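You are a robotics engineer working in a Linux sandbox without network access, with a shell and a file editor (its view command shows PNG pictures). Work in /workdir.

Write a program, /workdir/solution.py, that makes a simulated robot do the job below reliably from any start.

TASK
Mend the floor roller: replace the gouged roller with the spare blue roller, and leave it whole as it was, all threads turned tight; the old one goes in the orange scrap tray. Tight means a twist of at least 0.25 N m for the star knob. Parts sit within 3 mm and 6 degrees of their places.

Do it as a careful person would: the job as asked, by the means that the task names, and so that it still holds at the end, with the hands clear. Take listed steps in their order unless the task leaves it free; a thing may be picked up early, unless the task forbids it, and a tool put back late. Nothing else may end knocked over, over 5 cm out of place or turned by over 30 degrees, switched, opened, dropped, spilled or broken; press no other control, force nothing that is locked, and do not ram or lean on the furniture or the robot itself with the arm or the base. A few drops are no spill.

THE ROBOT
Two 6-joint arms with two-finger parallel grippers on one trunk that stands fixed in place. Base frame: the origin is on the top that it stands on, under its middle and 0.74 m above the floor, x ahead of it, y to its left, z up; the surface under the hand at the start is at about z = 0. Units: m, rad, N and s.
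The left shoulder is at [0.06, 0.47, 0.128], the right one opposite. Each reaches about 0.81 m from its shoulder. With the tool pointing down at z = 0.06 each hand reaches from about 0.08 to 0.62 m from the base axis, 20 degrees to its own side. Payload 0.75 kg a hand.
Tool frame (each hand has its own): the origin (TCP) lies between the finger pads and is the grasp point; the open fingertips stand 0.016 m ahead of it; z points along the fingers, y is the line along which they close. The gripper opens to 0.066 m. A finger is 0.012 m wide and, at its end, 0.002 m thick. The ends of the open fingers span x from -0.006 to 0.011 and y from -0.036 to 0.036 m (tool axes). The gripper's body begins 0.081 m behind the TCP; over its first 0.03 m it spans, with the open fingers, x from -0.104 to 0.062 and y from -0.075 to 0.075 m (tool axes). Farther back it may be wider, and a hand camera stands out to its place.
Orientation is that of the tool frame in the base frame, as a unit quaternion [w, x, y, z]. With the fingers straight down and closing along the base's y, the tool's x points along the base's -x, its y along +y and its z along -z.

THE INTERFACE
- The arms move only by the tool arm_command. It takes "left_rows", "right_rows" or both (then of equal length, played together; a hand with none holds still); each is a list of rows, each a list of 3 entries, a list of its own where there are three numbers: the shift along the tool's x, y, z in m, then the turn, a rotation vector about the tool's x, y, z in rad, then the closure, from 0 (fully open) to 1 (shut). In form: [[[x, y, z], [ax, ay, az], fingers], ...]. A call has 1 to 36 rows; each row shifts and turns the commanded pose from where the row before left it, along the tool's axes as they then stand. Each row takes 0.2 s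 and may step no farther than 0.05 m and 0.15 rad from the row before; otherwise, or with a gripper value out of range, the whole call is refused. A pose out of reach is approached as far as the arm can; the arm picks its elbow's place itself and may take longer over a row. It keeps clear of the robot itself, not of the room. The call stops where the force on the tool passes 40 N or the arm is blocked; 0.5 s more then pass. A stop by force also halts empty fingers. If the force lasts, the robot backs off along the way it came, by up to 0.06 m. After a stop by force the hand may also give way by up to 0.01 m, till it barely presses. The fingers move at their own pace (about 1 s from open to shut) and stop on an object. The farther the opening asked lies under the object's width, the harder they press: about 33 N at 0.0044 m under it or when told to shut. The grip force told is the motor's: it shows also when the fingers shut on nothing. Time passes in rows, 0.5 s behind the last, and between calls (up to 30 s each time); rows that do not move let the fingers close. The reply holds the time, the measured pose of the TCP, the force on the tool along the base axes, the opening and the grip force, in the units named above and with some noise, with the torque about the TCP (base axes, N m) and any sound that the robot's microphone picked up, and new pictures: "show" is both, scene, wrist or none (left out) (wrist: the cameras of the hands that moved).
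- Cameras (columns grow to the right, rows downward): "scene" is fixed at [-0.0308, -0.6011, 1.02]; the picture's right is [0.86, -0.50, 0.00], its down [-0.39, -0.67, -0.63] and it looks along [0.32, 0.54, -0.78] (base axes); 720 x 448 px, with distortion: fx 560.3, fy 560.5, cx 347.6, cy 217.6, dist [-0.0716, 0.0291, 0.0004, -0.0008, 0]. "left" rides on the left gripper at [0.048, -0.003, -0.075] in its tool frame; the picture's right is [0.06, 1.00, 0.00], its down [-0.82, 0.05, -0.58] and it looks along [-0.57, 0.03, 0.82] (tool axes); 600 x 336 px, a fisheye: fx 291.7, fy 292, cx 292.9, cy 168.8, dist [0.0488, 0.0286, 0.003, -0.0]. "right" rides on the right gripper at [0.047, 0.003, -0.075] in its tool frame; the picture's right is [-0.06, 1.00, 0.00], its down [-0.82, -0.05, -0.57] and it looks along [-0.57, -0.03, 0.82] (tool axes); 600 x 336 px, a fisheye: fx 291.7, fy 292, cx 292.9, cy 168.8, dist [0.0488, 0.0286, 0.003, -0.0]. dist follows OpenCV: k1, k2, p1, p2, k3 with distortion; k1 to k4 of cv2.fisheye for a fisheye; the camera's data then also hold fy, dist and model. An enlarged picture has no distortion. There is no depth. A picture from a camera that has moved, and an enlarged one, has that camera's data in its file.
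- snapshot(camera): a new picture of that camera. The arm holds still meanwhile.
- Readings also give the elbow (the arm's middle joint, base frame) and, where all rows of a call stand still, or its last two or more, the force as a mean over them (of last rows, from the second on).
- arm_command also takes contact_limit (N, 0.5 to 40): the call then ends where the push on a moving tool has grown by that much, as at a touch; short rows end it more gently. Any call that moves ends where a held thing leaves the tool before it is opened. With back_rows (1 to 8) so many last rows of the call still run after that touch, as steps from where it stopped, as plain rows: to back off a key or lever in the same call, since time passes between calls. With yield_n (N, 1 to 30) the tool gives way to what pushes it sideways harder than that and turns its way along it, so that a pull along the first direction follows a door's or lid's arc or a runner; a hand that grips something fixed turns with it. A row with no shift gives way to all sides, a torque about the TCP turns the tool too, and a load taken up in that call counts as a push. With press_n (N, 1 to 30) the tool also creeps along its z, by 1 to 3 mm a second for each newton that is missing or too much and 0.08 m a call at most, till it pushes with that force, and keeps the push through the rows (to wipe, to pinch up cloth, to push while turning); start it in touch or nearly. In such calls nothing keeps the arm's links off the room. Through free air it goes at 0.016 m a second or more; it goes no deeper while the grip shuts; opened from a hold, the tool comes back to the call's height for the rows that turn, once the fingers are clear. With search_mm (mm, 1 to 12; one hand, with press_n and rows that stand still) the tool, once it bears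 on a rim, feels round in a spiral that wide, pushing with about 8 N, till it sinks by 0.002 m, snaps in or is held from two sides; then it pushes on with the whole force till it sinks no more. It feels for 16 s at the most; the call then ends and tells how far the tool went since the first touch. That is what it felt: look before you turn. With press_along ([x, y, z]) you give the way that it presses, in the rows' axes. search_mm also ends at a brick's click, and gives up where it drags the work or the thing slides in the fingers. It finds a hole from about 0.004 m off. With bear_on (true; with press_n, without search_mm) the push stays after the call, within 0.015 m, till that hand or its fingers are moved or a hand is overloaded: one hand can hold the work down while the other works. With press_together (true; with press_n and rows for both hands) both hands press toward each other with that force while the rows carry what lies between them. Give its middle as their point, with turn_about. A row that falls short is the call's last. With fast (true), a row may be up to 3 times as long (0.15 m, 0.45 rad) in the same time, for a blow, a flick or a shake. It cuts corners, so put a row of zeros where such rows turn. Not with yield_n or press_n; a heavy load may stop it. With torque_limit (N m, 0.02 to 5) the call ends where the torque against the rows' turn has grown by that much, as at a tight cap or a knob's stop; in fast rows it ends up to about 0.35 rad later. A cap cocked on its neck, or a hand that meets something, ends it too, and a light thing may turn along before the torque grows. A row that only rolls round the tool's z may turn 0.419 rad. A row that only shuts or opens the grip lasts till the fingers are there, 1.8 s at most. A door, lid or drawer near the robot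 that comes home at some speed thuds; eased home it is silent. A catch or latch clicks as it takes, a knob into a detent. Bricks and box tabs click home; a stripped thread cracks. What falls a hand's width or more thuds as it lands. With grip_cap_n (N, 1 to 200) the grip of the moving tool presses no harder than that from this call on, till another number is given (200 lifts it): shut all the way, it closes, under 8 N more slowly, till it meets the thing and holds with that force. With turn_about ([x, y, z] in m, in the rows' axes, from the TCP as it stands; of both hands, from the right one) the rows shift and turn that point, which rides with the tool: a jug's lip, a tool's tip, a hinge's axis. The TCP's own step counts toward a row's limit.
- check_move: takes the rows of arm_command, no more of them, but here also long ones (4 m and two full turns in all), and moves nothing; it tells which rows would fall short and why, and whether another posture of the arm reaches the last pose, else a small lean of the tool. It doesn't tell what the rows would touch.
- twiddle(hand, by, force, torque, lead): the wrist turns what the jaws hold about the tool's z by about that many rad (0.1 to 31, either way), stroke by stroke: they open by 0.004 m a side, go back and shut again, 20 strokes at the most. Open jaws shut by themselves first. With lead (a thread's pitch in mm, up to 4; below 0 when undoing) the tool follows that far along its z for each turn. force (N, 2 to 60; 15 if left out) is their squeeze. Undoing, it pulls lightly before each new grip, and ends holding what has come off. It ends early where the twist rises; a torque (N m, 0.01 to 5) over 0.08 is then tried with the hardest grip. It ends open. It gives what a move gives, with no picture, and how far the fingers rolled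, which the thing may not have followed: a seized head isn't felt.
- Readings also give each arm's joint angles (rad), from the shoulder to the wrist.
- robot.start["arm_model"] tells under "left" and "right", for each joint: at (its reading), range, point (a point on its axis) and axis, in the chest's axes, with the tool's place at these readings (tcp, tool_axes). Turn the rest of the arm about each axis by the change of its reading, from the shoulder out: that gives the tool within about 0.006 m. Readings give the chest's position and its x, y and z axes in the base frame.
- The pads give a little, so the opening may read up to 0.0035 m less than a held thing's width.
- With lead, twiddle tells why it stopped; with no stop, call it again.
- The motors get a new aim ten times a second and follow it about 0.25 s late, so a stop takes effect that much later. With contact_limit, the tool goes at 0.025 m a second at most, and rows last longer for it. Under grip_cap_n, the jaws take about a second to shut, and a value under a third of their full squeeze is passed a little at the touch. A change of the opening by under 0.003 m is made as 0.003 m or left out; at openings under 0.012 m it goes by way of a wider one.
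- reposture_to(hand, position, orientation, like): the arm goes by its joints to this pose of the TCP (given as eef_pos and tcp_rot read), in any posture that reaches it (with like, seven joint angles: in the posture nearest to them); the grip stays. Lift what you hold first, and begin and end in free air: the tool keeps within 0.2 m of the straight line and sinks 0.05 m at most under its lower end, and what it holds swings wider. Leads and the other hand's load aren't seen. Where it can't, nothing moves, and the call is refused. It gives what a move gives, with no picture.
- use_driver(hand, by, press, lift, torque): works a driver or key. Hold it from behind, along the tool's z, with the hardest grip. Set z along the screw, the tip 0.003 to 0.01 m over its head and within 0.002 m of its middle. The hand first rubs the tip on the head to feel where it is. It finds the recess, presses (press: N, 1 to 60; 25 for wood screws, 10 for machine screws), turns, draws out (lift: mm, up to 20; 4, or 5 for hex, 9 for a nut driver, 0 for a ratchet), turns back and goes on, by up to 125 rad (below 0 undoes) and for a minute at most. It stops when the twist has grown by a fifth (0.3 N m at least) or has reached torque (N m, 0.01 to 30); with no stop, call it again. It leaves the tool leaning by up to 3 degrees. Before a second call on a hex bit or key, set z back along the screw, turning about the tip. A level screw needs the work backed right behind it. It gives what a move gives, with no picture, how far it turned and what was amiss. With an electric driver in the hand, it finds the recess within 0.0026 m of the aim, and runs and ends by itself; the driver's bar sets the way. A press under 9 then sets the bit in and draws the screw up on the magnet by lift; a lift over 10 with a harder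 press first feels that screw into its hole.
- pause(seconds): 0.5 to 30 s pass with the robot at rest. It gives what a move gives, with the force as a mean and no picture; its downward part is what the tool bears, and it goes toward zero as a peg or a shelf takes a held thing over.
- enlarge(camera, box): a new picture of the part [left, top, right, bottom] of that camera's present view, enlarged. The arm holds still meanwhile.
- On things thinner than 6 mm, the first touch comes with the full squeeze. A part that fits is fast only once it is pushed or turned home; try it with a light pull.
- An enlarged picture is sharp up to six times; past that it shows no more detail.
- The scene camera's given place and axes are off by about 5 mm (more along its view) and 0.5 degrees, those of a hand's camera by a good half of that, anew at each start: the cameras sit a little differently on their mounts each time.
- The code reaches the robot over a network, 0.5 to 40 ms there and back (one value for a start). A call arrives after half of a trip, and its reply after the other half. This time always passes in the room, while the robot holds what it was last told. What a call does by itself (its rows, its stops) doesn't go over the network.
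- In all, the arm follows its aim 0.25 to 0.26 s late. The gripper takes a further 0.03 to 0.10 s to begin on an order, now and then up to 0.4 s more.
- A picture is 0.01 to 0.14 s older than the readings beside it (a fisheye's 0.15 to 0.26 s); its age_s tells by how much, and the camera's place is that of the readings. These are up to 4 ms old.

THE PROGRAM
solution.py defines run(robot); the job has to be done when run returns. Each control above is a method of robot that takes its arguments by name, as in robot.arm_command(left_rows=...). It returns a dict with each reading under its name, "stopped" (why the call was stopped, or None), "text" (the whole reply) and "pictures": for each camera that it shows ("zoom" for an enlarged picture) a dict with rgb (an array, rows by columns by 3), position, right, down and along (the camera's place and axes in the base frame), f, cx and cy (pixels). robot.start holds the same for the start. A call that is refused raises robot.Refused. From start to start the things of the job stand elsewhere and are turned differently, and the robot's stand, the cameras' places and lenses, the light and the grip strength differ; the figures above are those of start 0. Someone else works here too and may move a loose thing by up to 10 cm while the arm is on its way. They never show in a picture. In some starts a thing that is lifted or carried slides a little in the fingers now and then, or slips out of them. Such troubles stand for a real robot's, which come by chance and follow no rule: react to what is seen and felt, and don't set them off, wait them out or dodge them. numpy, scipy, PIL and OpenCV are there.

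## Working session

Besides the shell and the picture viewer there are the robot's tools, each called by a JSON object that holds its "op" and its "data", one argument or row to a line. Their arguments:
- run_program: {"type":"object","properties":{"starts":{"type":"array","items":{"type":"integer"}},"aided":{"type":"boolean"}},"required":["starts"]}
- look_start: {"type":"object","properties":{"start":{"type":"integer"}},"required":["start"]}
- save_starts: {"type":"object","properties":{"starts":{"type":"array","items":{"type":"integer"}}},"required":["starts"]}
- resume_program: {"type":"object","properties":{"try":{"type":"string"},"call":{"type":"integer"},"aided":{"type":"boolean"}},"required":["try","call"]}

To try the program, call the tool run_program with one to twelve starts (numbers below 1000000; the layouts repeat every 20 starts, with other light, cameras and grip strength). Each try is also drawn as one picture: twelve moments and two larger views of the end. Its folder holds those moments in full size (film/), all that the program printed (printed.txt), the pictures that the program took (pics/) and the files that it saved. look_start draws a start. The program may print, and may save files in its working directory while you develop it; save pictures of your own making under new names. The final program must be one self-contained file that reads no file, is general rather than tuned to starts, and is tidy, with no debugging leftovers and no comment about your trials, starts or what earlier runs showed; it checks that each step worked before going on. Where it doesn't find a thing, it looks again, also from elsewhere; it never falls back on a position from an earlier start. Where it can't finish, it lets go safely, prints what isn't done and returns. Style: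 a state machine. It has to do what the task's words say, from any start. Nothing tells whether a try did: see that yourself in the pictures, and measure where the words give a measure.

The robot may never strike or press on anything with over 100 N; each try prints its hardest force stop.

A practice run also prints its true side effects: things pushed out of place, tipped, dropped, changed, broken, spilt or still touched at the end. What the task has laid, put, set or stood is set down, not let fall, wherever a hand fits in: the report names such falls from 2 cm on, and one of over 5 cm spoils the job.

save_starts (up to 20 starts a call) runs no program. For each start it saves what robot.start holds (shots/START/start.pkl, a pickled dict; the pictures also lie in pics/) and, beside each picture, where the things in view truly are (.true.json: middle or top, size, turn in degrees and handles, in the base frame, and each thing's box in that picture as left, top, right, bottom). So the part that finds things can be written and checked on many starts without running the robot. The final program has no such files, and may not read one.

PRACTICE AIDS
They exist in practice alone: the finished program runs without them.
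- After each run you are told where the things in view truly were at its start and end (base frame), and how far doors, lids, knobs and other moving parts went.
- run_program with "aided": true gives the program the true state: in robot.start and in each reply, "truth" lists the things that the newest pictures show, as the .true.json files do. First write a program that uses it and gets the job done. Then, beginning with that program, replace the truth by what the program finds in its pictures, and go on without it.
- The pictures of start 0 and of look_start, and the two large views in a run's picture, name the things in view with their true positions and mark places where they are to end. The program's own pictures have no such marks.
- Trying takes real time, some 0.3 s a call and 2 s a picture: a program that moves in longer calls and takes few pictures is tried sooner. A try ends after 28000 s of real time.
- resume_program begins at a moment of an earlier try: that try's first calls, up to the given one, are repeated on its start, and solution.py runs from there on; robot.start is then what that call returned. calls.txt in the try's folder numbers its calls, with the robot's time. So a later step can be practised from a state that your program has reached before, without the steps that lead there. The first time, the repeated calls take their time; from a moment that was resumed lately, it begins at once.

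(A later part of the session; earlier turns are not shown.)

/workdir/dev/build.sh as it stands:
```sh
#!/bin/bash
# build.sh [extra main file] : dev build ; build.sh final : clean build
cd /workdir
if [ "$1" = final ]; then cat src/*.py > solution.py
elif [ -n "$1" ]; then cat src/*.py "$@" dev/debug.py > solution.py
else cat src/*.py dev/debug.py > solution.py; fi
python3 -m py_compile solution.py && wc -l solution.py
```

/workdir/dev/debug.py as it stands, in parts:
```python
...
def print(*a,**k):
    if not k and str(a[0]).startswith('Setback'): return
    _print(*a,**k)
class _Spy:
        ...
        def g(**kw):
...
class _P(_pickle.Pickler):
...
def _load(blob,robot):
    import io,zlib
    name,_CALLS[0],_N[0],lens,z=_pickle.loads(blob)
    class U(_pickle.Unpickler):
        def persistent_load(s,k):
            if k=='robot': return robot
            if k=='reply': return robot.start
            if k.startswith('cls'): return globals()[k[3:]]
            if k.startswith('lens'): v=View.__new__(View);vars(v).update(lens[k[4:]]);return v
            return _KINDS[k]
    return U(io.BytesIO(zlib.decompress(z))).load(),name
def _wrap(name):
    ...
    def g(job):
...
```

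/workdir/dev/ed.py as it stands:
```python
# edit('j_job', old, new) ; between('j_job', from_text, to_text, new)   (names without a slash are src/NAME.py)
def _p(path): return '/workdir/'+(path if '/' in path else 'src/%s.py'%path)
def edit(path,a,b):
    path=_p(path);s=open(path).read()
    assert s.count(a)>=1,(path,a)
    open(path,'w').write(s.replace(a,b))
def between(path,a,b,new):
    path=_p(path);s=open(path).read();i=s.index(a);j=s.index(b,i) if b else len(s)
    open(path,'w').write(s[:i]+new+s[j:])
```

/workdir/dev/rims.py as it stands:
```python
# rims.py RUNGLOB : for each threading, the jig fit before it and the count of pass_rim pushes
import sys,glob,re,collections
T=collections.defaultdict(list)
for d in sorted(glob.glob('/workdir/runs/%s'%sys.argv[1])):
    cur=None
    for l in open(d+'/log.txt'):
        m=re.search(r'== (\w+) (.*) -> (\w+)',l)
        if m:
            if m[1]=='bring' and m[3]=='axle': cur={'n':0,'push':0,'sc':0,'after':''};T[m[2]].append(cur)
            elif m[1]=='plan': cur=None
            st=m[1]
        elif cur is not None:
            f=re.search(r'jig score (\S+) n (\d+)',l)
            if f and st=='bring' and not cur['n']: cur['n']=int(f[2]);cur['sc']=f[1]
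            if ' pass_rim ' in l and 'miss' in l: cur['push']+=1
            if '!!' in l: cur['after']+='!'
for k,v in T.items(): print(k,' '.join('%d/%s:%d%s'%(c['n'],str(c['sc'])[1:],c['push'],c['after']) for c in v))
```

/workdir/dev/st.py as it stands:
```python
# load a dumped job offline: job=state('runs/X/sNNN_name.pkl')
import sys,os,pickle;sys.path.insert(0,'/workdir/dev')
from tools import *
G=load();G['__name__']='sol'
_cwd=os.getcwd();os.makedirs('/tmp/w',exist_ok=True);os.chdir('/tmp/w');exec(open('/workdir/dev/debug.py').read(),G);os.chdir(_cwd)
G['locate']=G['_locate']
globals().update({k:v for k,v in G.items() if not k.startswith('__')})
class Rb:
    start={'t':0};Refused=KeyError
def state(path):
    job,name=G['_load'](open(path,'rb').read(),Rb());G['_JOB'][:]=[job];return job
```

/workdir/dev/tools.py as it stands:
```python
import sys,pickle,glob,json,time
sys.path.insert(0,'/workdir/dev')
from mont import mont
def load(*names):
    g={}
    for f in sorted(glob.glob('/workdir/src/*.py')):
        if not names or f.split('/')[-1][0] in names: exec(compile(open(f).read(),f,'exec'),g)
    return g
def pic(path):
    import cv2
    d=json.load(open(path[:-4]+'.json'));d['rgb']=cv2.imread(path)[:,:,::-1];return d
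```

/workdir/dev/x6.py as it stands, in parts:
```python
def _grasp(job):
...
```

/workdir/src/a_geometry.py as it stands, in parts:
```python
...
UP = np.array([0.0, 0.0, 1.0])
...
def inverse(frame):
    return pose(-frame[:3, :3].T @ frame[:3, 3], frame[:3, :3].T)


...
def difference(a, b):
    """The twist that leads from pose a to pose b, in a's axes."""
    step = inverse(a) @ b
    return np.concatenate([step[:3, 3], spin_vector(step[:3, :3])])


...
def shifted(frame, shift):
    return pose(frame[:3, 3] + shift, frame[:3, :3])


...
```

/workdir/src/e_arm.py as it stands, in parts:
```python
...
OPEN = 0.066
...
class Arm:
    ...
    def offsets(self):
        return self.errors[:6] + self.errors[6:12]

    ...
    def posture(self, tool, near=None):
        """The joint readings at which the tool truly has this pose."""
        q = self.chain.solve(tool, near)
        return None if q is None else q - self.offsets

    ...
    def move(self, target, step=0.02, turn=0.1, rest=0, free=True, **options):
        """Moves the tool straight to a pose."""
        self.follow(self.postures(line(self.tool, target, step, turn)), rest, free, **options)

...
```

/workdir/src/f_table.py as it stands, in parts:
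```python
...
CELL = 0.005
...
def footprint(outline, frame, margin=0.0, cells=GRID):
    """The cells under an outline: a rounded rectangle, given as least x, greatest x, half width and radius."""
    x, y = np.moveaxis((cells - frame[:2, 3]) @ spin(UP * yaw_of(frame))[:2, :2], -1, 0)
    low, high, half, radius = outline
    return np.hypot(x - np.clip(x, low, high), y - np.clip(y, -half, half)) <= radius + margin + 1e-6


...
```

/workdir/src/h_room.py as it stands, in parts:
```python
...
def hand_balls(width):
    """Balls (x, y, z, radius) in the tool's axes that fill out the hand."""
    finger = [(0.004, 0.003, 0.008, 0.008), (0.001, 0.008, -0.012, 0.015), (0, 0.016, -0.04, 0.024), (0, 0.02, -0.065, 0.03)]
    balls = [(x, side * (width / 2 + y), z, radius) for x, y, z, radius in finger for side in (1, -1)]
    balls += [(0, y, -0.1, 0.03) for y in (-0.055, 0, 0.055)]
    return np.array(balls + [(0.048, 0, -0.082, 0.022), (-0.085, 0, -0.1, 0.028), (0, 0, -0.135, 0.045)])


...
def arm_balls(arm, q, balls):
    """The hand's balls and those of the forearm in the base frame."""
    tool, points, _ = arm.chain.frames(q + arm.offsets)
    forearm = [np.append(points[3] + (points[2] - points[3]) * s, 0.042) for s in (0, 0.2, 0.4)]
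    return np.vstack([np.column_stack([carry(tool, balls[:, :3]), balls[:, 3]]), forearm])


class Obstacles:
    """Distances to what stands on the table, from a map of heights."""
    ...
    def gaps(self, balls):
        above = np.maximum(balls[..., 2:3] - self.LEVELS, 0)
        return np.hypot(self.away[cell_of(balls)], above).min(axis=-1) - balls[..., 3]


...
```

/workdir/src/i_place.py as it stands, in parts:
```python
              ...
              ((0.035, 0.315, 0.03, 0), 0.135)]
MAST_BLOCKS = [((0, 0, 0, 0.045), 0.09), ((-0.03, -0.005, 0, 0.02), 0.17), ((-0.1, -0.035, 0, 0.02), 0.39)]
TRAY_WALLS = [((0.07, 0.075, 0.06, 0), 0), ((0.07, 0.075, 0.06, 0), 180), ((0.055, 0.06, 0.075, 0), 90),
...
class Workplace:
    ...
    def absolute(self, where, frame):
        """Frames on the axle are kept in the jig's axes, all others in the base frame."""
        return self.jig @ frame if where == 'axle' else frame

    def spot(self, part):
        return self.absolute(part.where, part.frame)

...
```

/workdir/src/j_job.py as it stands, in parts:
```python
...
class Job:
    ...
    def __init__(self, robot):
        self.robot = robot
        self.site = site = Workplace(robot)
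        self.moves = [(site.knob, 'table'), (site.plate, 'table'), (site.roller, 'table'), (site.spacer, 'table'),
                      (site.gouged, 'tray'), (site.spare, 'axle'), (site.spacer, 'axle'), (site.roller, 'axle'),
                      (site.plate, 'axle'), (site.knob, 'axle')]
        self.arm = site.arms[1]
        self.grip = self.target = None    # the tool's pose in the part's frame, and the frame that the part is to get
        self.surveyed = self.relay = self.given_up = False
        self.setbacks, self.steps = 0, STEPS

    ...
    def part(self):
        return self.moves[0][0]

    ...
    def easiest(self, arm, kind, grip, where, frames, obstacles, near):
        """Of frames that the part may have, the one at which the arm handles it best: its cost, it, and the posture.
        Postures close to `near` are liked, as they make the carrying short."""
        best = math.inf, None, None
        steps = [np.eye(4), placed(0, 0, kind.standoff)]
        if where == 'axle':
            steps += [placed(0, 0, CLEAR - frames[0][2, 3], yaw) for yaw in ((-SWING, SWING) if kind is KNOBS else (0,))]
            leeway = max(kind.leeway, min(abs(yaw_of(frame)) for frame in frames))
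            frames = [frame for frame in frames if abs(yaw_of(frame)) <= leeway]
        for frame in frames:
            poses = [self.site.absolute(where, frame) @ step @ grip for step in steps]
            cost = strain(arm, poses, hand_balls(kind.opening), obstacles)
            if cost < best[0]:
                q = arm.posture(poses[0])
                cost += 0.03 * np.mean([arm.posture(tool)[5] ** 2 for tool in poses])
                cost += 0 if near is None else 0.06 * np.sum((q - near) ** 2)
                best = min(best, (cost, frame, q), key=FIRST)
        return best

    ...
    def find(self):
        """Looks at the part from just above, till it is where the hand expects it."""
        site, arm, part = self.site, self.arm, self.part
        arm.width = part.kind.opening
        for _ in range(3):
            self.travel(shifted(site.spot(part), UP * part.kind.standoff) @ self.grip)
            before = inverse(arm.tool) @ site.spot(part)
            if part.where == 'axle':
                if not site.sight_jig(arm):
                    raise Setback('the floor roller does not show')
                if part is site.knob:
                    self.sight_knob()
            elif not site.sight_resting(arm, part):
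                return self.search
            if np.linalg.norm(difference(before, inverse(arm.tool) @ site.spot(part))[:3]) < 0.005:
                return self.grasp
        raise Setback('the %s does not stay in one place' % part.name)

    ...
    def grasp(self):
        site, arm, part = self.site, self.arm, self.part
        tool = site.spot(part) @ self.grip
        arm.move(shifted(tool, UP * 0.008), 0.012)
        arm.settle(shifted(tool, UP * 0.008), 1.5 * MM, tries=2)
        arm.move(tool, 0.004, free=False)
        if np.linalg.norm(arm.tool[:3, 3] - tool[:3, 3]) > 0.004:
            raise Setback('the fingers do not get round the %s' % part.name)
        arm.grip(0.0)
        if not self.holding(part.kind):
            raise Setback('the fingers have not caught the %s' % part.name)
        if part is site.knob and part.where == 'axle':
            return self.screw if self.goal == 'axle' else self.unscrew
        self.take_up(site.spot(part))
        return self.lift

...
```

```bash
cd /workdir; cat > /tmp/b.py <<'E'
from st import *
import glob
H=np.max([footprint(o,np.eye(4),CELL/2)*t for o,t in MAST_BLOCKS],axis=0);O=Obstacles(H)
def gap(job,tool,w):
    arm=job.arm;q=arm.posture(tool);g=O.gaps(arm_balls(arm,q,hand_balls(w)));e=arm.offsets.copy()
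    class A: chain=arm.chain;offsets=np.zeros(6)
    g2=O.gaps(arm_balls(A,q,hand_balls(w)))
    return '%.0f(%d)/%.0f'%(g.min()*1e3,g.argmin(),g2.min()*1e3),min(g.min(),g2.min())
for c,dz in ((181,0.042),(186,0.005)):
    job=state('/workdir/runs/024_start9/s%d_grasp.pkl'%c);tool=job.site.spot(job.part)@job.grip
    print(c,[gap(job,shifted(tool,UP*z),OPEN)[0] for z in (0,dz,0.07)])
for d in sorted(glob.glob('/workdir/runs/022_*')):
    out=[]
    for f in sorted(glob.glob(d+'/s*_grasp.pkl')):
        job=state(f);site=job.site
        for n,T in (('take',site.spot(job.part)),('put',site.absolute(job.goal,job.target))):
            try: s,g=gap(job,T@job.grip,job.part.kind.opening)
            except TypeError: continue
            if g<0.03: out.append('%s %s %s'%(job.part.name[:6],n,s))
    print(d[-3:],out)
E
dev/py /tmp/b.py
```

```text
181 ['-14(12)/-12', '-14(12)/-12', '-7(15)/-12']
186 ['1(12)/1', '1(12)/1', '12(12)/11']
111 ['outer  take 30(10)/34']
119 []
124 ['spare  take 29(12)/38']
128 ['outer  take 30(14)/30', 'gouged take 19(8)/19', 'spare  put 19(8)/19', 'outer  put 30(14)/30', 'side p take 26(10)/32']
133 []
135 []
136 ['spacer put 28(8)/27', 'spacer take 28(8)/24']
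138 ['side p take 27(12)/22', 'side p put 32(10)/26', 'outer  take 27(14)/24', 'gouged take 20(8)/26', 'spare  put 20(8)/26', 'outer  put 30(14)/24', 'side p take 33(10)/26', 'side p put 32(12)/17']
142 []
146 ['spare  take 28(8)/34']
149 ['spare  take 30(7)/30']
150 []
```

```bash
cd /workdir; cat > /tmp/e5.py <<'E'
from ed import *
edit('i_place',"MAST_BLOCKS = [((0, 0, 0, 0.045), 0.09), ((-0.03, -0.005, 0, 0.02), 0.17), ((-0.1, -0.035, 0, 0.02), 0.39)]",
 "MAST_BLOCKS = [((0, 0, 0, 0.05), 0.09), ((-0.03, -0.005, 0, 0.025), 0.17), ((-0.1, -0.035, 0, 0.025), 0.39)]")
edit('j_job',"        self.surveyed = self.relay","        self.failed = []                  # tool poses at which taking the part has not worked\n        self.surveyed = self.relay")
edit('j_job','''                cost += 0 if near is None else 0.06 * np.sum((q - near) ** 2)
''','''                cost += 0 if near is None else 0.06 * np.sum((q - near) ** 2)
                cost += 4 * sum(np.all(np.abs(difference(poses[0], tool)) < [0.02] * 3 + [0.3] * 3) for tool in self.failed)
''')
edit('j_job','''            if np.linalg.norm(difference(before, inverse(arm.tool) @ site.spot(part))[:3]) < 0.005:
                return self.grasp
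''','''            shift = np.linalg.norm(difference(before, inverse(arm.tool) @ site.spot(part))[:3])
            if shift < 0.005:
                return self.grasp
            if shift > 0.02:
                return self.plan
''')
edit('j_job','''        arm.move(shifted(tool, UP * 0.008), 0.012)
''','''        self.failed.append(tool)
        arm.move(shifted(tool, UP * 0.008), 0.012)
''')
edit('j_job','''        if part is site.knob and part.where == 'axle':
            return self.screw''','''        self.failed.clear()
        if part is site.knob and part.where == 'axle':
            return self.screw''')
edit('dev/debug.py',"    return U(io.BytesIO(zlib.decompress(z))).load(),name","    job=U(io.BytesIO(zlib.decompress(z))).load();vars(job).setdefault('failed',[]);return job,name")
E
dev/py /tmp/e5.py; dev/build.sh dev/moved.py
```

```text
2246 solution.py
```

{"op": "run_program", "data": {
  "starts": [3,9,14,18,2,8,11,16],
  "aided": true
}}

```text
start 3: the program ran to its end; ended at 544 s after 323 calls; force stops 0; side effects: jr knob is still touched; picture: runs/025_start3/film.png
truly, at the start (base frame, m): blue roller middle [0.2, 0.0, 0.049], turned -90.0 degrees; nylon spacer middle [0.2, 0.0, 0.082], turned -90.0 degrees; spare blue roller middle [0.194, -0.098, 0.029], turned -94.0 degrees; nylon spacer middle [0.2, 0.0, 0.148], turned -90.0 degrees; blue roller middle [0.2, 0.0, 0.181], turned -90.0 degrees; side plate bar middle [0.221, 0.0, 0.215], turned -90.0 degrees; star knob middle [0.2, 0.0, 0.233], turned -90.0 degrees; gouged roller middle [0.2, 0.0, 0.115], turned -90.0 degrees; scrap top [0.3, -0.27, 0.004], turned -90.0 degrees; hand roller frame middle [0.35, 0.0, 0.121], turned -90.0 degrees; roller leaflet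 middle [0.421, 0.312, 0.133], turned -108.0 degrees; orange scrap tray middle [0.3, -0.27, 0.015], turned -90.0 degrees
truly, at the end (base frame, m): blue roller middle [0.2, 0.0, 0.049], turned -90.0 degrees; nylon spacer middle [0.2, -0.001, 0.082], turned -90.0 degrees; spare blue roller middle [0.2, -0.001, 0.115], turned -77.0 degrees; nylon spacer middle [0.2, -0.001, 0.148], turned -100.0 degrees; blue roller middle [0.2, -0.001, 0.181], turned -93.0 degrees; side plate bar middle [0.221, -0.001, 0.215], turned -90.0 degrees; star knob middle [0.199, 0.0, 0.249], turned -96.0 degrees; gouged roller middle [0.329, -0.263, 0.033], turned -144.0 degrees; scrap top [0.3, -0.27, 0.004], turned -90.0 degrees; hand roller frame middle [0.349, 0.0, 0.121], turned -90.0 degrees; orange scrap tray middle [0.3, -0.27, 0.015], turned -90.0 degrees; roller leaflet middle [0.421, 0.312, 0.133], turned -108.0 degrees
dev stop at start_thread
real 634 s, calls 323

start 9: the program ran to its end; ended at 720 s after 376 calls; force stops 0; side effects: jr knob is still touched; picture: runs/025_start9/film.png
truly, at the start (base frame, m): blue roller middle [0.25, 0.1, 0.049], turned -90.0 degrees; nylon spacer middle [0.25, 0.1, 0.082], turned -90.0 degrees; spare blue roller middle [0.175, -0.038, 0.029], turned -107.0 degrees; nylon spacer middle [0.25, 0.1, 0.148], turned -90.0 degrees; blue roller middle [0.25, 0.1, 0.181], turned -90.0 degrees; side plate bar middle [0.271, 0.1, 0.215], turned -90.0 degrees; star knob middle [0.25, 0.1, 0.233], turned -90.0 degrees; gouged roller middle [0.25, 0.1, 0.115], turned -90.0 degrees; scrap top [0.35, -0.17, 0.004], turned -90.0 degrees; hand roller frame middle [0.4, 0.1, 0.121], turned -90.0 degrees; orange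 scrap tray middle [0.35, -0.17, 0.015], turned -90.0 degrees
truly, at the end (base frame, m): blue roller middle [0.25, 0.1, 0.049], turned -90.0 degrees; nylon spacer middle [0.25, 0.1, 0.082], turned -90.0 degrees; spare blue roller middle [0.25, 0.1, 0.115], turned -146.0 degrees; nylon spacer middle [0.25, 0.1, 0.148], turned -130.0 degrees; blue roller middle [0.25, 0.1, 0.181], turned -59.0 degrees; side plate bar middle [0.271, 0.1, 0.215], turned -90.0 degrees; star knob middle [0.251, 0.101, 0.248], turned -80.0 degrees; gouged roller middle [0.357, -0.188, 0.033], turned -104.0 degrees; scrap top [0.35, -0.17, 0.004], turned -90.0 degrees; hand roller frame middle [0.399, 0.1, 0.121], turned -90.0 degrees; orange scrap tray middle [0.35, -0.17, 0.015], turned -90.0 degrees; roller leaflet middle [0.475, 0.428, 0.133], turned -91.0 degrees
dev stop at start_thread
real 770 s, calls 376

start 14: the program ran to its end; ended at 613 s after 346 calls; force stops 0; side effects: jr knob is still touched; picture: runs/025_start14/film.png
truly, at the start (base frame, m): blue roller middle [0.25, 0.1, 0.049], turned -90.0 degrees; spare blue roller middle [0.132, -0.152, 0.029], turned -120.0 degrees; nylon spacer middle [0.25, 0.1, 0.148], turned -90.0 degrees; blue roller middle [0.25, 0.1, 0.181], turned -90.0 degrees; side plate bar middle [0.271, 0.1, 0.215], turned -90.0 degrees; star knob middle [0.25, 0.1, 0.233], turned -90.0 degrees; gouged roller middle [0.25, 0.1, 0.115], turned -90.0 degrees; scrap top [0.35, -0.17, 0.004], turned -90.0 degrees; hand roller frame middle [0.4, 0.1, 0.121], turned -90.0 degrees; orange scrap tray middle [0.35, -0.17, 0.015], turned -90.0 degrees; roller leaflet middle [0.475, 0.401, 0.133], turned -81.0 degrees
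truly, at the end (base frame, m): blue roller middle [0.25, 0.1, 0.049], turned -90.0 degrees; nylon spacer middle [0.25, 0.1, 0.082], turned -90.0 degrees; spare blue roller middle [0.25, 0.1, 0.115], turned -90.0 degrees; nylon spacer middle [0.25, 0.099, 0.148], turned -81.0 degrees; blue roller middle [0.25, 0.099, 0.181], turned -91.0 degrees; side plate bar middle [0.271, 0.099, 0.215], turned -90.0 degrees; star knob middle [0.25, 0.099, 0.25], turned -87.0 degrees; gouged roller middle [0.347, -0.179, 0.033], turned -140.0 degrees; scrap top [0.35, -0.17, 0.004], turned -90.0 degrees; hand roller frame middle [0.4, 0.1, 0.121], turned -90.0 degrees; orange scrap tray middle [0.35, -0.17, 0.015], turned -90.0 degrees; roller leaflet middle [0.475, 0.401, 0.133], turned -81.0 degrees
dev stop at start_thread
real 710 s, calls 346

start 18: the program ran to its end; ended at 629 s after 341 calls; force stops 0; side effects: jr knob is still touched; picture: runs/025_start18/film.png
truly, at the start (base frame, m): blue roller middle [0.15, 0.0, 0.049], turned -90.0 degrees; spare blue roller middle [0.144, -0.123, 0.029], turned -161.0 degrees; blue roller middle [0.15, 0.0, 0.181], turned -90.0 degrees; side plate bar middle [0.171, 0.0, 0.215], turned -90.0 degrees; star knob middle [0.15, 0.0, 0.233], turned -90.0 degrees; gouged roller middle [0.15, 0.0, 0.115], turned -90.0 degrees; scrap top [0.25, -0.27, 0.004], turned -90.0 degrees; roller leaflet middle [0.385, 0.361, 0.133], turned -73.0 degrees; hand roller frame middle [0.3, 0.0, 0.121], turned -90.0 degrees; orange scrap tray middle [0.25, -0.27, 0.015], turned -90.0 degrees
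truly, at the end (base frame, m): blue roller middle [0.15, 0.0, 0.049], turned -90.0 degrees; nylon spacer middle [0.15, 0.0, 0.082], turned -90.0 degrees; spare blue roller middle [0.149, 0.001, 0.115], turned -156.0 degrees; nylon spacer middle [0.149, 0.001, 0.148], turned -92.0 degrees; blue roller middle [0.15, 0.0, 0.181], turned -80.0 degrees; side plate bar middle [0.17, 0.001, 0.215], turned -90.0 degrees; star knob middle [0.15, 0.0, 0.248], turned -64.0 degrees; gouged roller middle [0.262, -0.27, 0.033], turned -122.0 degrees; scrap top [0.25, -0.27, 0.004], turned -90.0 degrees; hand roller frame middle [0.299, 0.0, 0.121], turned -90.0 degrees; orange scrap tray middle [0.25, -0.27, 0.015], turned -90.0 degrees
dev stop at start_thread
real 731 s, calls 341

start 2: the program ran to its end; ended at 638 s after 357 calls; force stops 0; side effects: jr knob is still touched; picture: runs/025_start2/film.png
truly, at the start (base frame, m): blue roller middle [0.3, 0.1, 0.049], turned -90.0 degrees; spare blue roller middle [0.346, -0.012, 0.029], turned 83.0 degrees; blue roller middle [0.3, 0.1, 0.181], turned -90.0 degrees; side plate bar middle [0.321, 0.1, 0.215], turned -90.0 degrees; star knob middle [0.3, 0.1, 0.233], turned -90.0 degrees; gouged roller middle [0.3, 0.1, 0.115], turned -90.0 degrees; scrap top [0.291, -0.152, 0.004], turned 47.0 degrees; hand roller frame middle [0.45, 0.1, 0.121], turned -90.0 degrees
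truly, at the end (base frame, m): blue roller middle [0.3, 0.1, 0.049], turned -90.0 degrees; nylon spacer middle [0.3, 0.099, 0.082], turned -90.0 degrees; spare blue roller middle [0.3, 0.1, 0.115], turned 93.0 degrees; blue roller middle [0.3, 0.1, 0.181], turned -82.0 degrees; side plate bar middle [0.321, 0.099, 0.215], turned -90.0 degrees; star knob middle [0.3, 0.1, 0.249], turned -82.0 degrees; gouged roller middle [0.296, -0.148, 0.033], turned -154.0 degrees; scrap top [0.291, -0.152, 0.004], turned 47.0 degrees; hand roller frame middle [0.449, 0.1, 0.121], turned -90.0 degrees; orange scrap tray middle [0.291, -0.152, 0.015], turned 47.0 degrees; roller leaflet middle [0.566, 0.406, 0.133], turned -86.0 degrees
dev stop at start_thread
real 734 s, calls 357

start 8: the program ran to its end; ended at 607 s after 343 calls; force stops 0; side effects: jr knob is still touched; picture: runs/025_start8/film.png
truly, at the start (base frame, m): blue roller middle [0.15, 0.0, 0.049], turned -90.0 degrees; spare blue roller middle [0.14, -0.09, 0.029], turned -157.0 degrees; blue roller middle [0.15, 0.0, 0.181], turned -90.0 degrees; side plate bar middle [0.171, 0.0, 0.215], turned -90.0 degrees; star knob middle [0.15, 0.0, 0.233], turned -90.0 degrees; gouged roller middle [0.15, 0.0, 0.115], turned -90.0 degrees; scrap top [0.25, -0.27, 0.004], turned -90.0 degrees; hand roller frame middle [0.3, 0.0, 0.121], turned -90.0 degrees; roller leaflet middle [0.454, 0.277, 0.133], turned -82.0 degrees; orange scrap tray middle [0.25, -0.27, 0.015], turned -90.0 degrees
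truly, at the end (base frame, m): blue roller middle [0.15, 0.001, 0.049], turned -90.0 degrees; nylon spacer middle [0.15, 0.001, 0.082], turned -90.0 degrees; spare blue roller middle [0.15, 0.001, 0.115], turned -167.0 degrees; nylon spacer middle [0.149, 0.0, 0.148], turned -81.0 degrees; blue roller middle [0.149, 0.001, 0.181], turned -95.0 degrees; side plate bar middle [0.17, 0.0, 0.215], turned -90.0 degrees; star knob middle [0.149, 0.0, 0.248], turned -82.0 degrees; gouged roller middle [0.247, -0.272, 0.033], turned -129.0 degrees; scrap top [0.25, -0.27, 0.004], turned -90.0 degrees; hand roller frame middle [0.299, 0.0, 0.121], turned -90.0 degrees; orange scrap tray middle [0.25, -0.27, 0.015], turned -90.0 degrees; roller leaflet middle [0.454, 0.277, 0.133], turned -82.0 degrees
dev stop at start_thread
real 725 s, calls 343

start 11: the program ran to its end; ended at 611 s after 325 calls; force stops 0; side effects: jr knob is still touched; picture: runs/025_start11/film.png
truly, at the start (base frame, m): blue roller middle [0.25, 0.0, 0.049], turned -90.0 degrees; nylon spacer middle [0.25, 0.0, 0.082], turned -90.0 degrees; spare blue roller middle [0.329, 0.091, 0.029], turned 100.0 degrees; blue roller middle [0.25, 0.0, 0.181], turned -90.0 degrees; side plate bar middle [0.271, 0.0, 0.215], turned -90.0 degrees; star knob middle [0.25, 0.0, 0.233], turned -90.0 degrees; gouged roller middle [0.25, 0.0, 0.115], turned -90.0 degrees; scrap top [0.318, -0.135, 0.004], turned -89.0 degrees; roller leaflet middle [0.448, 0.366, 0.133], turned -72.0 degrees; hand roller frame middle [0.4, 0.0, 0.121], turned -90.0 degrees; orange scrap tray middle [0.318, -0.135, 0.015], turned -89.0 degrees
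truly, at the end (base frame, m): blue roller middle [0.25, 0.0, 0.049], turned -90.0 degrees; nylon spacer middle [0.25, 0.0, 0.082], turned -90.0 degrees; spare blue roller middle [0.25, -0.001, 0.115], turned 170.0 degrees; nylon spacer middle [0.25, -0.001, 0.148], turned 10.0 degrees; blue roller middle [0.25, -0.001, 0.181], turned 58.0 degrees; side plate bar middle [0.271, -0.001, 0.215], turned -90.0 degrees; star knob middle [0.249, 0.0, 0.249], turned -87.0 degrees; gouged roller middle [0.317, -0.159, 0.033], turned -100.0 degrees; scrap top [0.318, -0.135, 0.004], turned -89.0 degrees; hand roller frame middle [0.399, 0.0, 0.121], turned -90.0 degrees; orange scrap tray middle [0.318, -0.135, 0.015], turned -89.0 degrees; roller leaflet middle [0.448, 0.366, 0.133], turned -72.0 degrees
dev stop at start_thread
real 676 s, calls 325

start 16: the program ran to its end; ended at 621 s after 341 calls; force stops 0; side effects: jr knob is still touched; picture: runs/025_start16/film.png
truly, at the start (base frame, m): blue roller middle [0.25, 0.1, 0.049], turned -90.0 degrees; nylon spacer middle [0.25, 0.1, 0.082], turned -90.0 degrees; spare blue roller middle [0.31, -0.02, 0.029], turned -154.0 degrees; blue roller middle [0.25, 0.1, 0.181], turned -90.0 degrees; side plate bar middle [0.271, 0.1, 0.215], turned -90.0 degrees; star knob middle [0.25, 0.1, 0.233], turned -90.0 degrees; gouged roller middle [0.25, 0.1, 0.115], turned -90.0 degrees; scrap top [0.35, -0.17, 0.004], turned -90.0 degrees; hand roller frame middle [0.4, 0.1, 0.121], turned -90.0 degrees; roller leaflet middle [0.439, 0.42, 0.133], turned -98.0 degrees; orange scrap tray middle [0.35, -0.17, 0.015], turned -90.0 degrees
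truly, at the end (base frame, m): blue roller middle [0.25, 0.1, 0.049], turned -90.0 degrees; nylon spacer middle [0.25, 0.1, 0.082], turned -90.0 degrees; spare blue roller middle [0.25, 0.101, 0.115], turned -153.0 degrees; nylon spacer middle [0.249, 0.101, 0.148], turned -92.0 degrees; blue roller middle [0.25, 0.1, 0.181], turned -77.0 degrees; side plate bar middle [0.27, 0.1, 0.215], turned -90.0 degrees; star knob middle [0.249, 0.101, 0.25], turned -79.0 degrees; gouged roller middle [0.381, -0.211, 0.033], turned -122.0 degrees; scrap top [0.35, -0.17, 0.004], turned -90.0 degrees; hand roller frame middle [0.399, 0.1, 0.121], turned -90.0 degrees; orange scrap tray middle [0.35, -0.17, 0.015], turned -90.0 degrees; roller leaflet middle [0.439, 0.42, 0.133], turned -98.0 degrees
dev stop at start_thread
real 740 s, calls 341
```

```bash
cd /workdir && dev/py dev/drops.py '025_*' | sed -E 's/( x)+/ x+/g; s/<[0-9]+ (search|plan): ([^>]{12})[^>]*>/<\1 \2>/g; s/\[ +/[/g; s/\. +/,/g;s/\.\]/]/g' | cut -c1-400
```

```text
025_start2 
  [138] tray true [299,-148] thought [317,-202]: <155 set_down: something is in the way of the gouged roller> 
  [180] spare roller true [350,-5] thought [406,-10]: true[346, -12, 29] t0 found[345, -14, 2] t0.0 
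  [216] spacer true [177,72] thought [175,89]: true[173, 69, 4] t0 x+ found[173, 71, 3] t0.0 
  [259] outer roller true [246,278] thought [255,284]: true[242, 276, 29] t0 found[244, 274, 2] t0.0 
  [294] side plate true [133,169] thought [103,218]: true[147, 179, 4] t0 found[132, 170, 2] t0.0 
  [330] star knob true [359,250] thought [442,278]: <plan no arm can m> <plan no arm can m> true[355, 248, 14] t0 found[355, 247, 1] t0.0 | end start_thread
025_start3 
  [136] tray true [308,-270] thought [333,-262]: 
  [161] spare roller true [205,-90] thought [129,-130]: 
  [191] spacer true [95,81] thought [113,112]: true[88, 79, 4] t0 x+ found[99, 85, 9] t0.0 
  [236] outer roller true [210,263] thought [131,295]: true[206, 258, 29] t0 found[209, 262, 4] t0.0 
  [274] side plate true [51,169] thought [61,176]: 
  [304] star knob true [205,143] thought [210,138]: | end start_thread
025_start8 
  [139] tray true [257,-277] thought [250,-273]: 
  [162] spare roller true [140,-90] thought [171,-106]: 
  [190] spacer true [170,243] thought [169,281]: true[159, 241, 4] t0 found[174, 238, 6] t0.0 
  [234] outer roller true [274,216] thought [257,203]: true[264, 215, 29] t0 found[274, 218, 1] t0.0 
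  [273] side plate true [26,176] thought [63,120]: true[33, 182, 4] t0 found[28, 167, 5] t0.0 
  [314] star knob true [178,143] thought [168,179]: true[168, 144, 14] t0 found[181, 148, -2] t0.0 | end start_thread
025_start9 
  [133] tray true [358,-170] thought [354,-194]: 
  [173] spare roller true [170,-45] thought [154,-96]: 
  [229] spacer true [281,344] thought [280,324]: true[277, 347, 4] t0 x+ found[278, 343, 2] t0.0 
  [268] outer roller true [194,254] thought [209,231]: true[191, 257, 29] t0 found[194, 253, 1] t0.0 
  [307] side plate true [76,164] thought [70,180]: true[92, 175, 4] t0 x+ found[78, 163, 4] t0.0 
  [346] star knob true [302,243] thought [285,227]: true[299, 246, 14] t0 found[303, 243, -1] t0.0 | end start_thread
025_start11 
  [138] tray true [319,-130] thought [316,-156]: 
  [157] spare roller true [330,100] thought [319,174]: true[329, 91, 29] t0 found[329, 94, 0] t0.0 
  [200] spacer true [131,-104] thought [182,-101]: true[133, -107, 4] t0 found[131, -102, 0] t0.0 
  [236] outer roller true [95,205] thought [107,263]: true[94, 199, 29] t0 found[93, 204, 0] t0.0 
  [274] side plate true [215,198] thought [240,193]: true[213, 214, 4] t0 found[214, 197, 1] t0.0 
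  [309] star knob true [121,84] thought [129,91]: | end start_thread
025_start14 
  [136] tray true [347,-169] thought [304,-178]: 
  [173] spare roller true [130,-155] thought [76,-216]: true[132, -152, 29] t0 found[136, -149, 4] t0.0 
  [220] spacer true [30,218] thought [66,224]: true[32, 217, 4] t0 found[32, 217, 3] t0.0 
  [256] outer roller true [160,239] thought [143,262]: true[163, 237, 29] t0 found[157, 238, 1] t0.0 
  [293] side plate true [257,258] thought [270,266]: 
  [319] star knob true [110,154] thought [122,182]: true[112, 151, 14] t0 found[108, 152, 1] t0.0 | end start_thread
025_start16 
  [138] tray true [353,-169] thought [377,-207]: 
  [161] spare roller true [320,-10] thought [305,-75]: 
  [193] spacer true [284,342] thought [267,341]: true[288, 341, 4] t0 x+ found[284, 345, 1] t0.0 
  [238] outer roller true [29,220] thought [56,308]: true[95, 249, 29] t0 found[94, 251, 2] t0.0 
  [274] side plate true [196,263] thought [206,267]: true[219, 260, 4] t0 found[238, 264, 1] t0.0 
  [309] star knob true [111,148] thought [147,72]: true[113, 146, 14] t0 x+ found[115, 150, -2] t0.0 | end start_thread
025_start18 
  [137] tray true [260,-264] thought [270,-264]: 
  [161] spare roller true [160,-115] thought [80,-139]: 
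  [193] spacer true [297,129] thought [306,149]: true[298, 122, 4] t0 x+ found[300, 131, 1] t0.0 
  [238] outer roller true [29,218] thought [52,209]: true[31, 216, 29] t0 found[32, 219, 0] t0.0 
  [279] side plate true [235,202] thought [249,141]: true[228, 215, 4] t0 found[238, 204, -1] t0.0 
  [314] star knob true [104,144] thought [123,131]: true[105, 142, 14] t0 found[107, 143, 2] t0.0 | end start_thread
```

```bash
cd /workdir && dev/py dev/rims.py '025_*' | cut -c1-300; grep -h "in tray\|tray in place" runs/025_*/log.txt | cut -c1-200
```

```text
spare roller 149/.95:2 222/.83:3 188/.90:2 259/.88:2 232/.87:2 285/.84:2 275/.90:2 190/.90:2
spacer 372/.67:2 368/.77:2 394/.71:2 391/.68:2 374/.72:2 356/.67:2 355/.72:2 372/.66:2
outer roller 147/.82:2 220/.86:2 216/.83:2 301/.81:2 185/.83:2 192/.85:2 321/.81:2 176/.84:2
side plate 129/.80:2 185/.76:2 135/.80:2 166/.72:2 136/.75:2 137/.69:2 197/.75:2 157/.79:2
star knob 865/.56:0 635/.72:0 644/.66:0 761/.58:0 880/.63:0 894/.53:0 842/.59:0 912/.60:0
[150]    tray in place True
[156]    in tray: orange 17 bare 0
[148]    tray in place False
[166]    tray in place True
[172]    in tray: orange 21 bare 0
[153]    tray in place True
[160]    in tray: orange 14 bare 0
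[154]    tray in place True
[160]    in tray: orange 21 bare 0
[153]    tray in place True
[173]    tray in place True
[179]    in tray: orange 22 bare 0
[153]    tray in place True
[160]    in tray: orange 21 bare 0
[154]    tray in place True
[161]    in tray: orange 21 bare 0
[165]    tray in place True
[172]    in tray: orange 16 bare 0
```

```bash
cd /workdir && ls runs/025_start16 | head -30 | tr '\n' ' '; echo; grep -n "outer roller\|side plate" runs/025_start16/log.txt | cut -c1-220 | tail -30; wc -l src/*.py
```

```text
calls.txt film film.png fit001.jpg fit002.jpg fit003.jpg fit004.jpg fit005.jpg fit006.jpg fit007.jpg fit008.jpg fit009.jpg fit010.jpg fit011.jpg fit012.jpg fit013.jpg fit014.jpg fit015.jpg fit016.jpg fit017.jpg fit018.jpg fit019.jpg fit020.jpg fit021.jpg fit022.jpg fit023.jpg fit024.jpg fit025.jpg fit026.jpg fit027.jpg 
453:[274] MOVED side plate true [196. 263.] thought [206. 267.]
455:[274] == find side plate -> axle left t 477 cpu 35
459:[277] == search side plate -> axle left t 485 cpu 35
460:[278]    TRUTH {'name': 'side plate bar', 'centre': [0.219, 0.26, 0.004], 'size': [0.032, 0.074, 0.008], 'yaw': -91.0, 'tilt': 0, 'foot_top_z': [0.0, 0.008]}
462:[279]    TRUTH {'name': 'side plate bar', 'centre': [0.219, 0.26, 0.004], 'size': [0.032, 0.074, 0.008], 'yaw': -91.0, 'tilt': 0, 'foot_top_z': [0.0, 0.008]}
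464:[280]    TRUTH {'name': 'side plate bar', 'centre': [0.219, 0.26, 0.004], 'size': [0.032, 0.074, 0.008], 'yaw': -91.0, 'tilt': 0, 'foot_top_z': [0.0, 0.008]}
466:[281]    TRUTH {'name': 'side plate bar', 'centre': [0.219, 0.26, 0.004], 'size': [0.032, 0.074, 0.008], 'yaw': -91.0, 'tilt': 0, 'foot_top_z': [0.0, 0.008]}
468:[282]    TRUTH {'name': 'side plate bar', 'centre': [0.219, 0.26, 0.004], 'size': [0.032, 0.074, 0.008], 'yaw': -91.0, 'tilt': 0, 'foot_top_z': [0.0, 0.008]}
470:[283]    TRUTH {'name': 'side plate bar', 'centre': [0.219, 0.26, 0.004], 'size': [0.032, 0.074, 0.008], 'yaw': -91.0, 'tilt': 0, 'foot_top_z': [0.0, 0.008]}
472:[284]    TRUTH {'name': 'side plate bar', 'centre': [0.219, 0.26, 0.004], 'size': [0.032, 0.074, 0.008], 'yaw': -91.0, 'tilt': 0, 'foot_top_z': [0.0, 0.008]}
474:[285]    TRUTH {'name': 'side plate bar', 'centre': [0.219, 0.26, 0.004], 'size': [0.032, 0.074, 0.008], 'yaw': -91.0, 'tilt': 0, 'foot_top_z': [0.0, 0.008]}
475:[285]    colour side plate 0.0 share 1.00 seen 1.00 b-r 0.39
476:[285]    colour side plate 0.0 share 1.00 seen 1.00 b-r 0.39
477:[285]    colour side plate 0.0 share 0.50 seen 1.00 b-r 0.04
478:[285]    colour side plate 0.0 share 0.50 seen 1.00 b-r 0.04
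479:[285]    colour side plate 0.0 share 0.50 seen 1.00 b-r 0.04
480:[285]    colour side plate 0.0 share 1.00 seen 1.00 b-r 0.40
482:[285]    colour side plate 0.0 share 0.50 seen 1.00 b-r 0.04
484:[285]    colour side plate 0.0 share 1.00 seen 1.00 b-r 0.40
486:[285]    colour side plate 0.0 share 1.00 seen 1.00 b-r 0.39
488:[285]    colour side plate 0.0 share 1.00 seen 1.00 b-r 0.39
490:[285] == plan side plate -> axle left t 493 cpu 39
492:[285] == find side plate -> axle left t 493 cpu 39
496:[288] == grasp side plate -> axle left t 500 cpu 40
501:[291] == lift side plate -> axle left t 504 cpu 40
503:[292] == bring side plate -> axle left t 505 cpu 40
510:[296] == thread_on side plate -> axle left t 512 cpu 41
520:[305] == release side plate -> axle left t 521 cpu 41
523:[307] == check side plate -> axle left t 524 cpu 41
527:[309]    seated side plate 0.84 [ -0.1  -0.  211.1] tilt [ 1.3 -0. ] yaw 0
    92 src/a_geometry.py
   293 src/b_vision.py
    69 src/c_kinematics.py
    57 src/d_shapes.py
   284 src/e_arm.py
   129 src/f_table.py
   106 src/g_parts.py
   108 src/h_room.py
   295 src/i_place.py
   604 src/j_job.py
  2037 total
```

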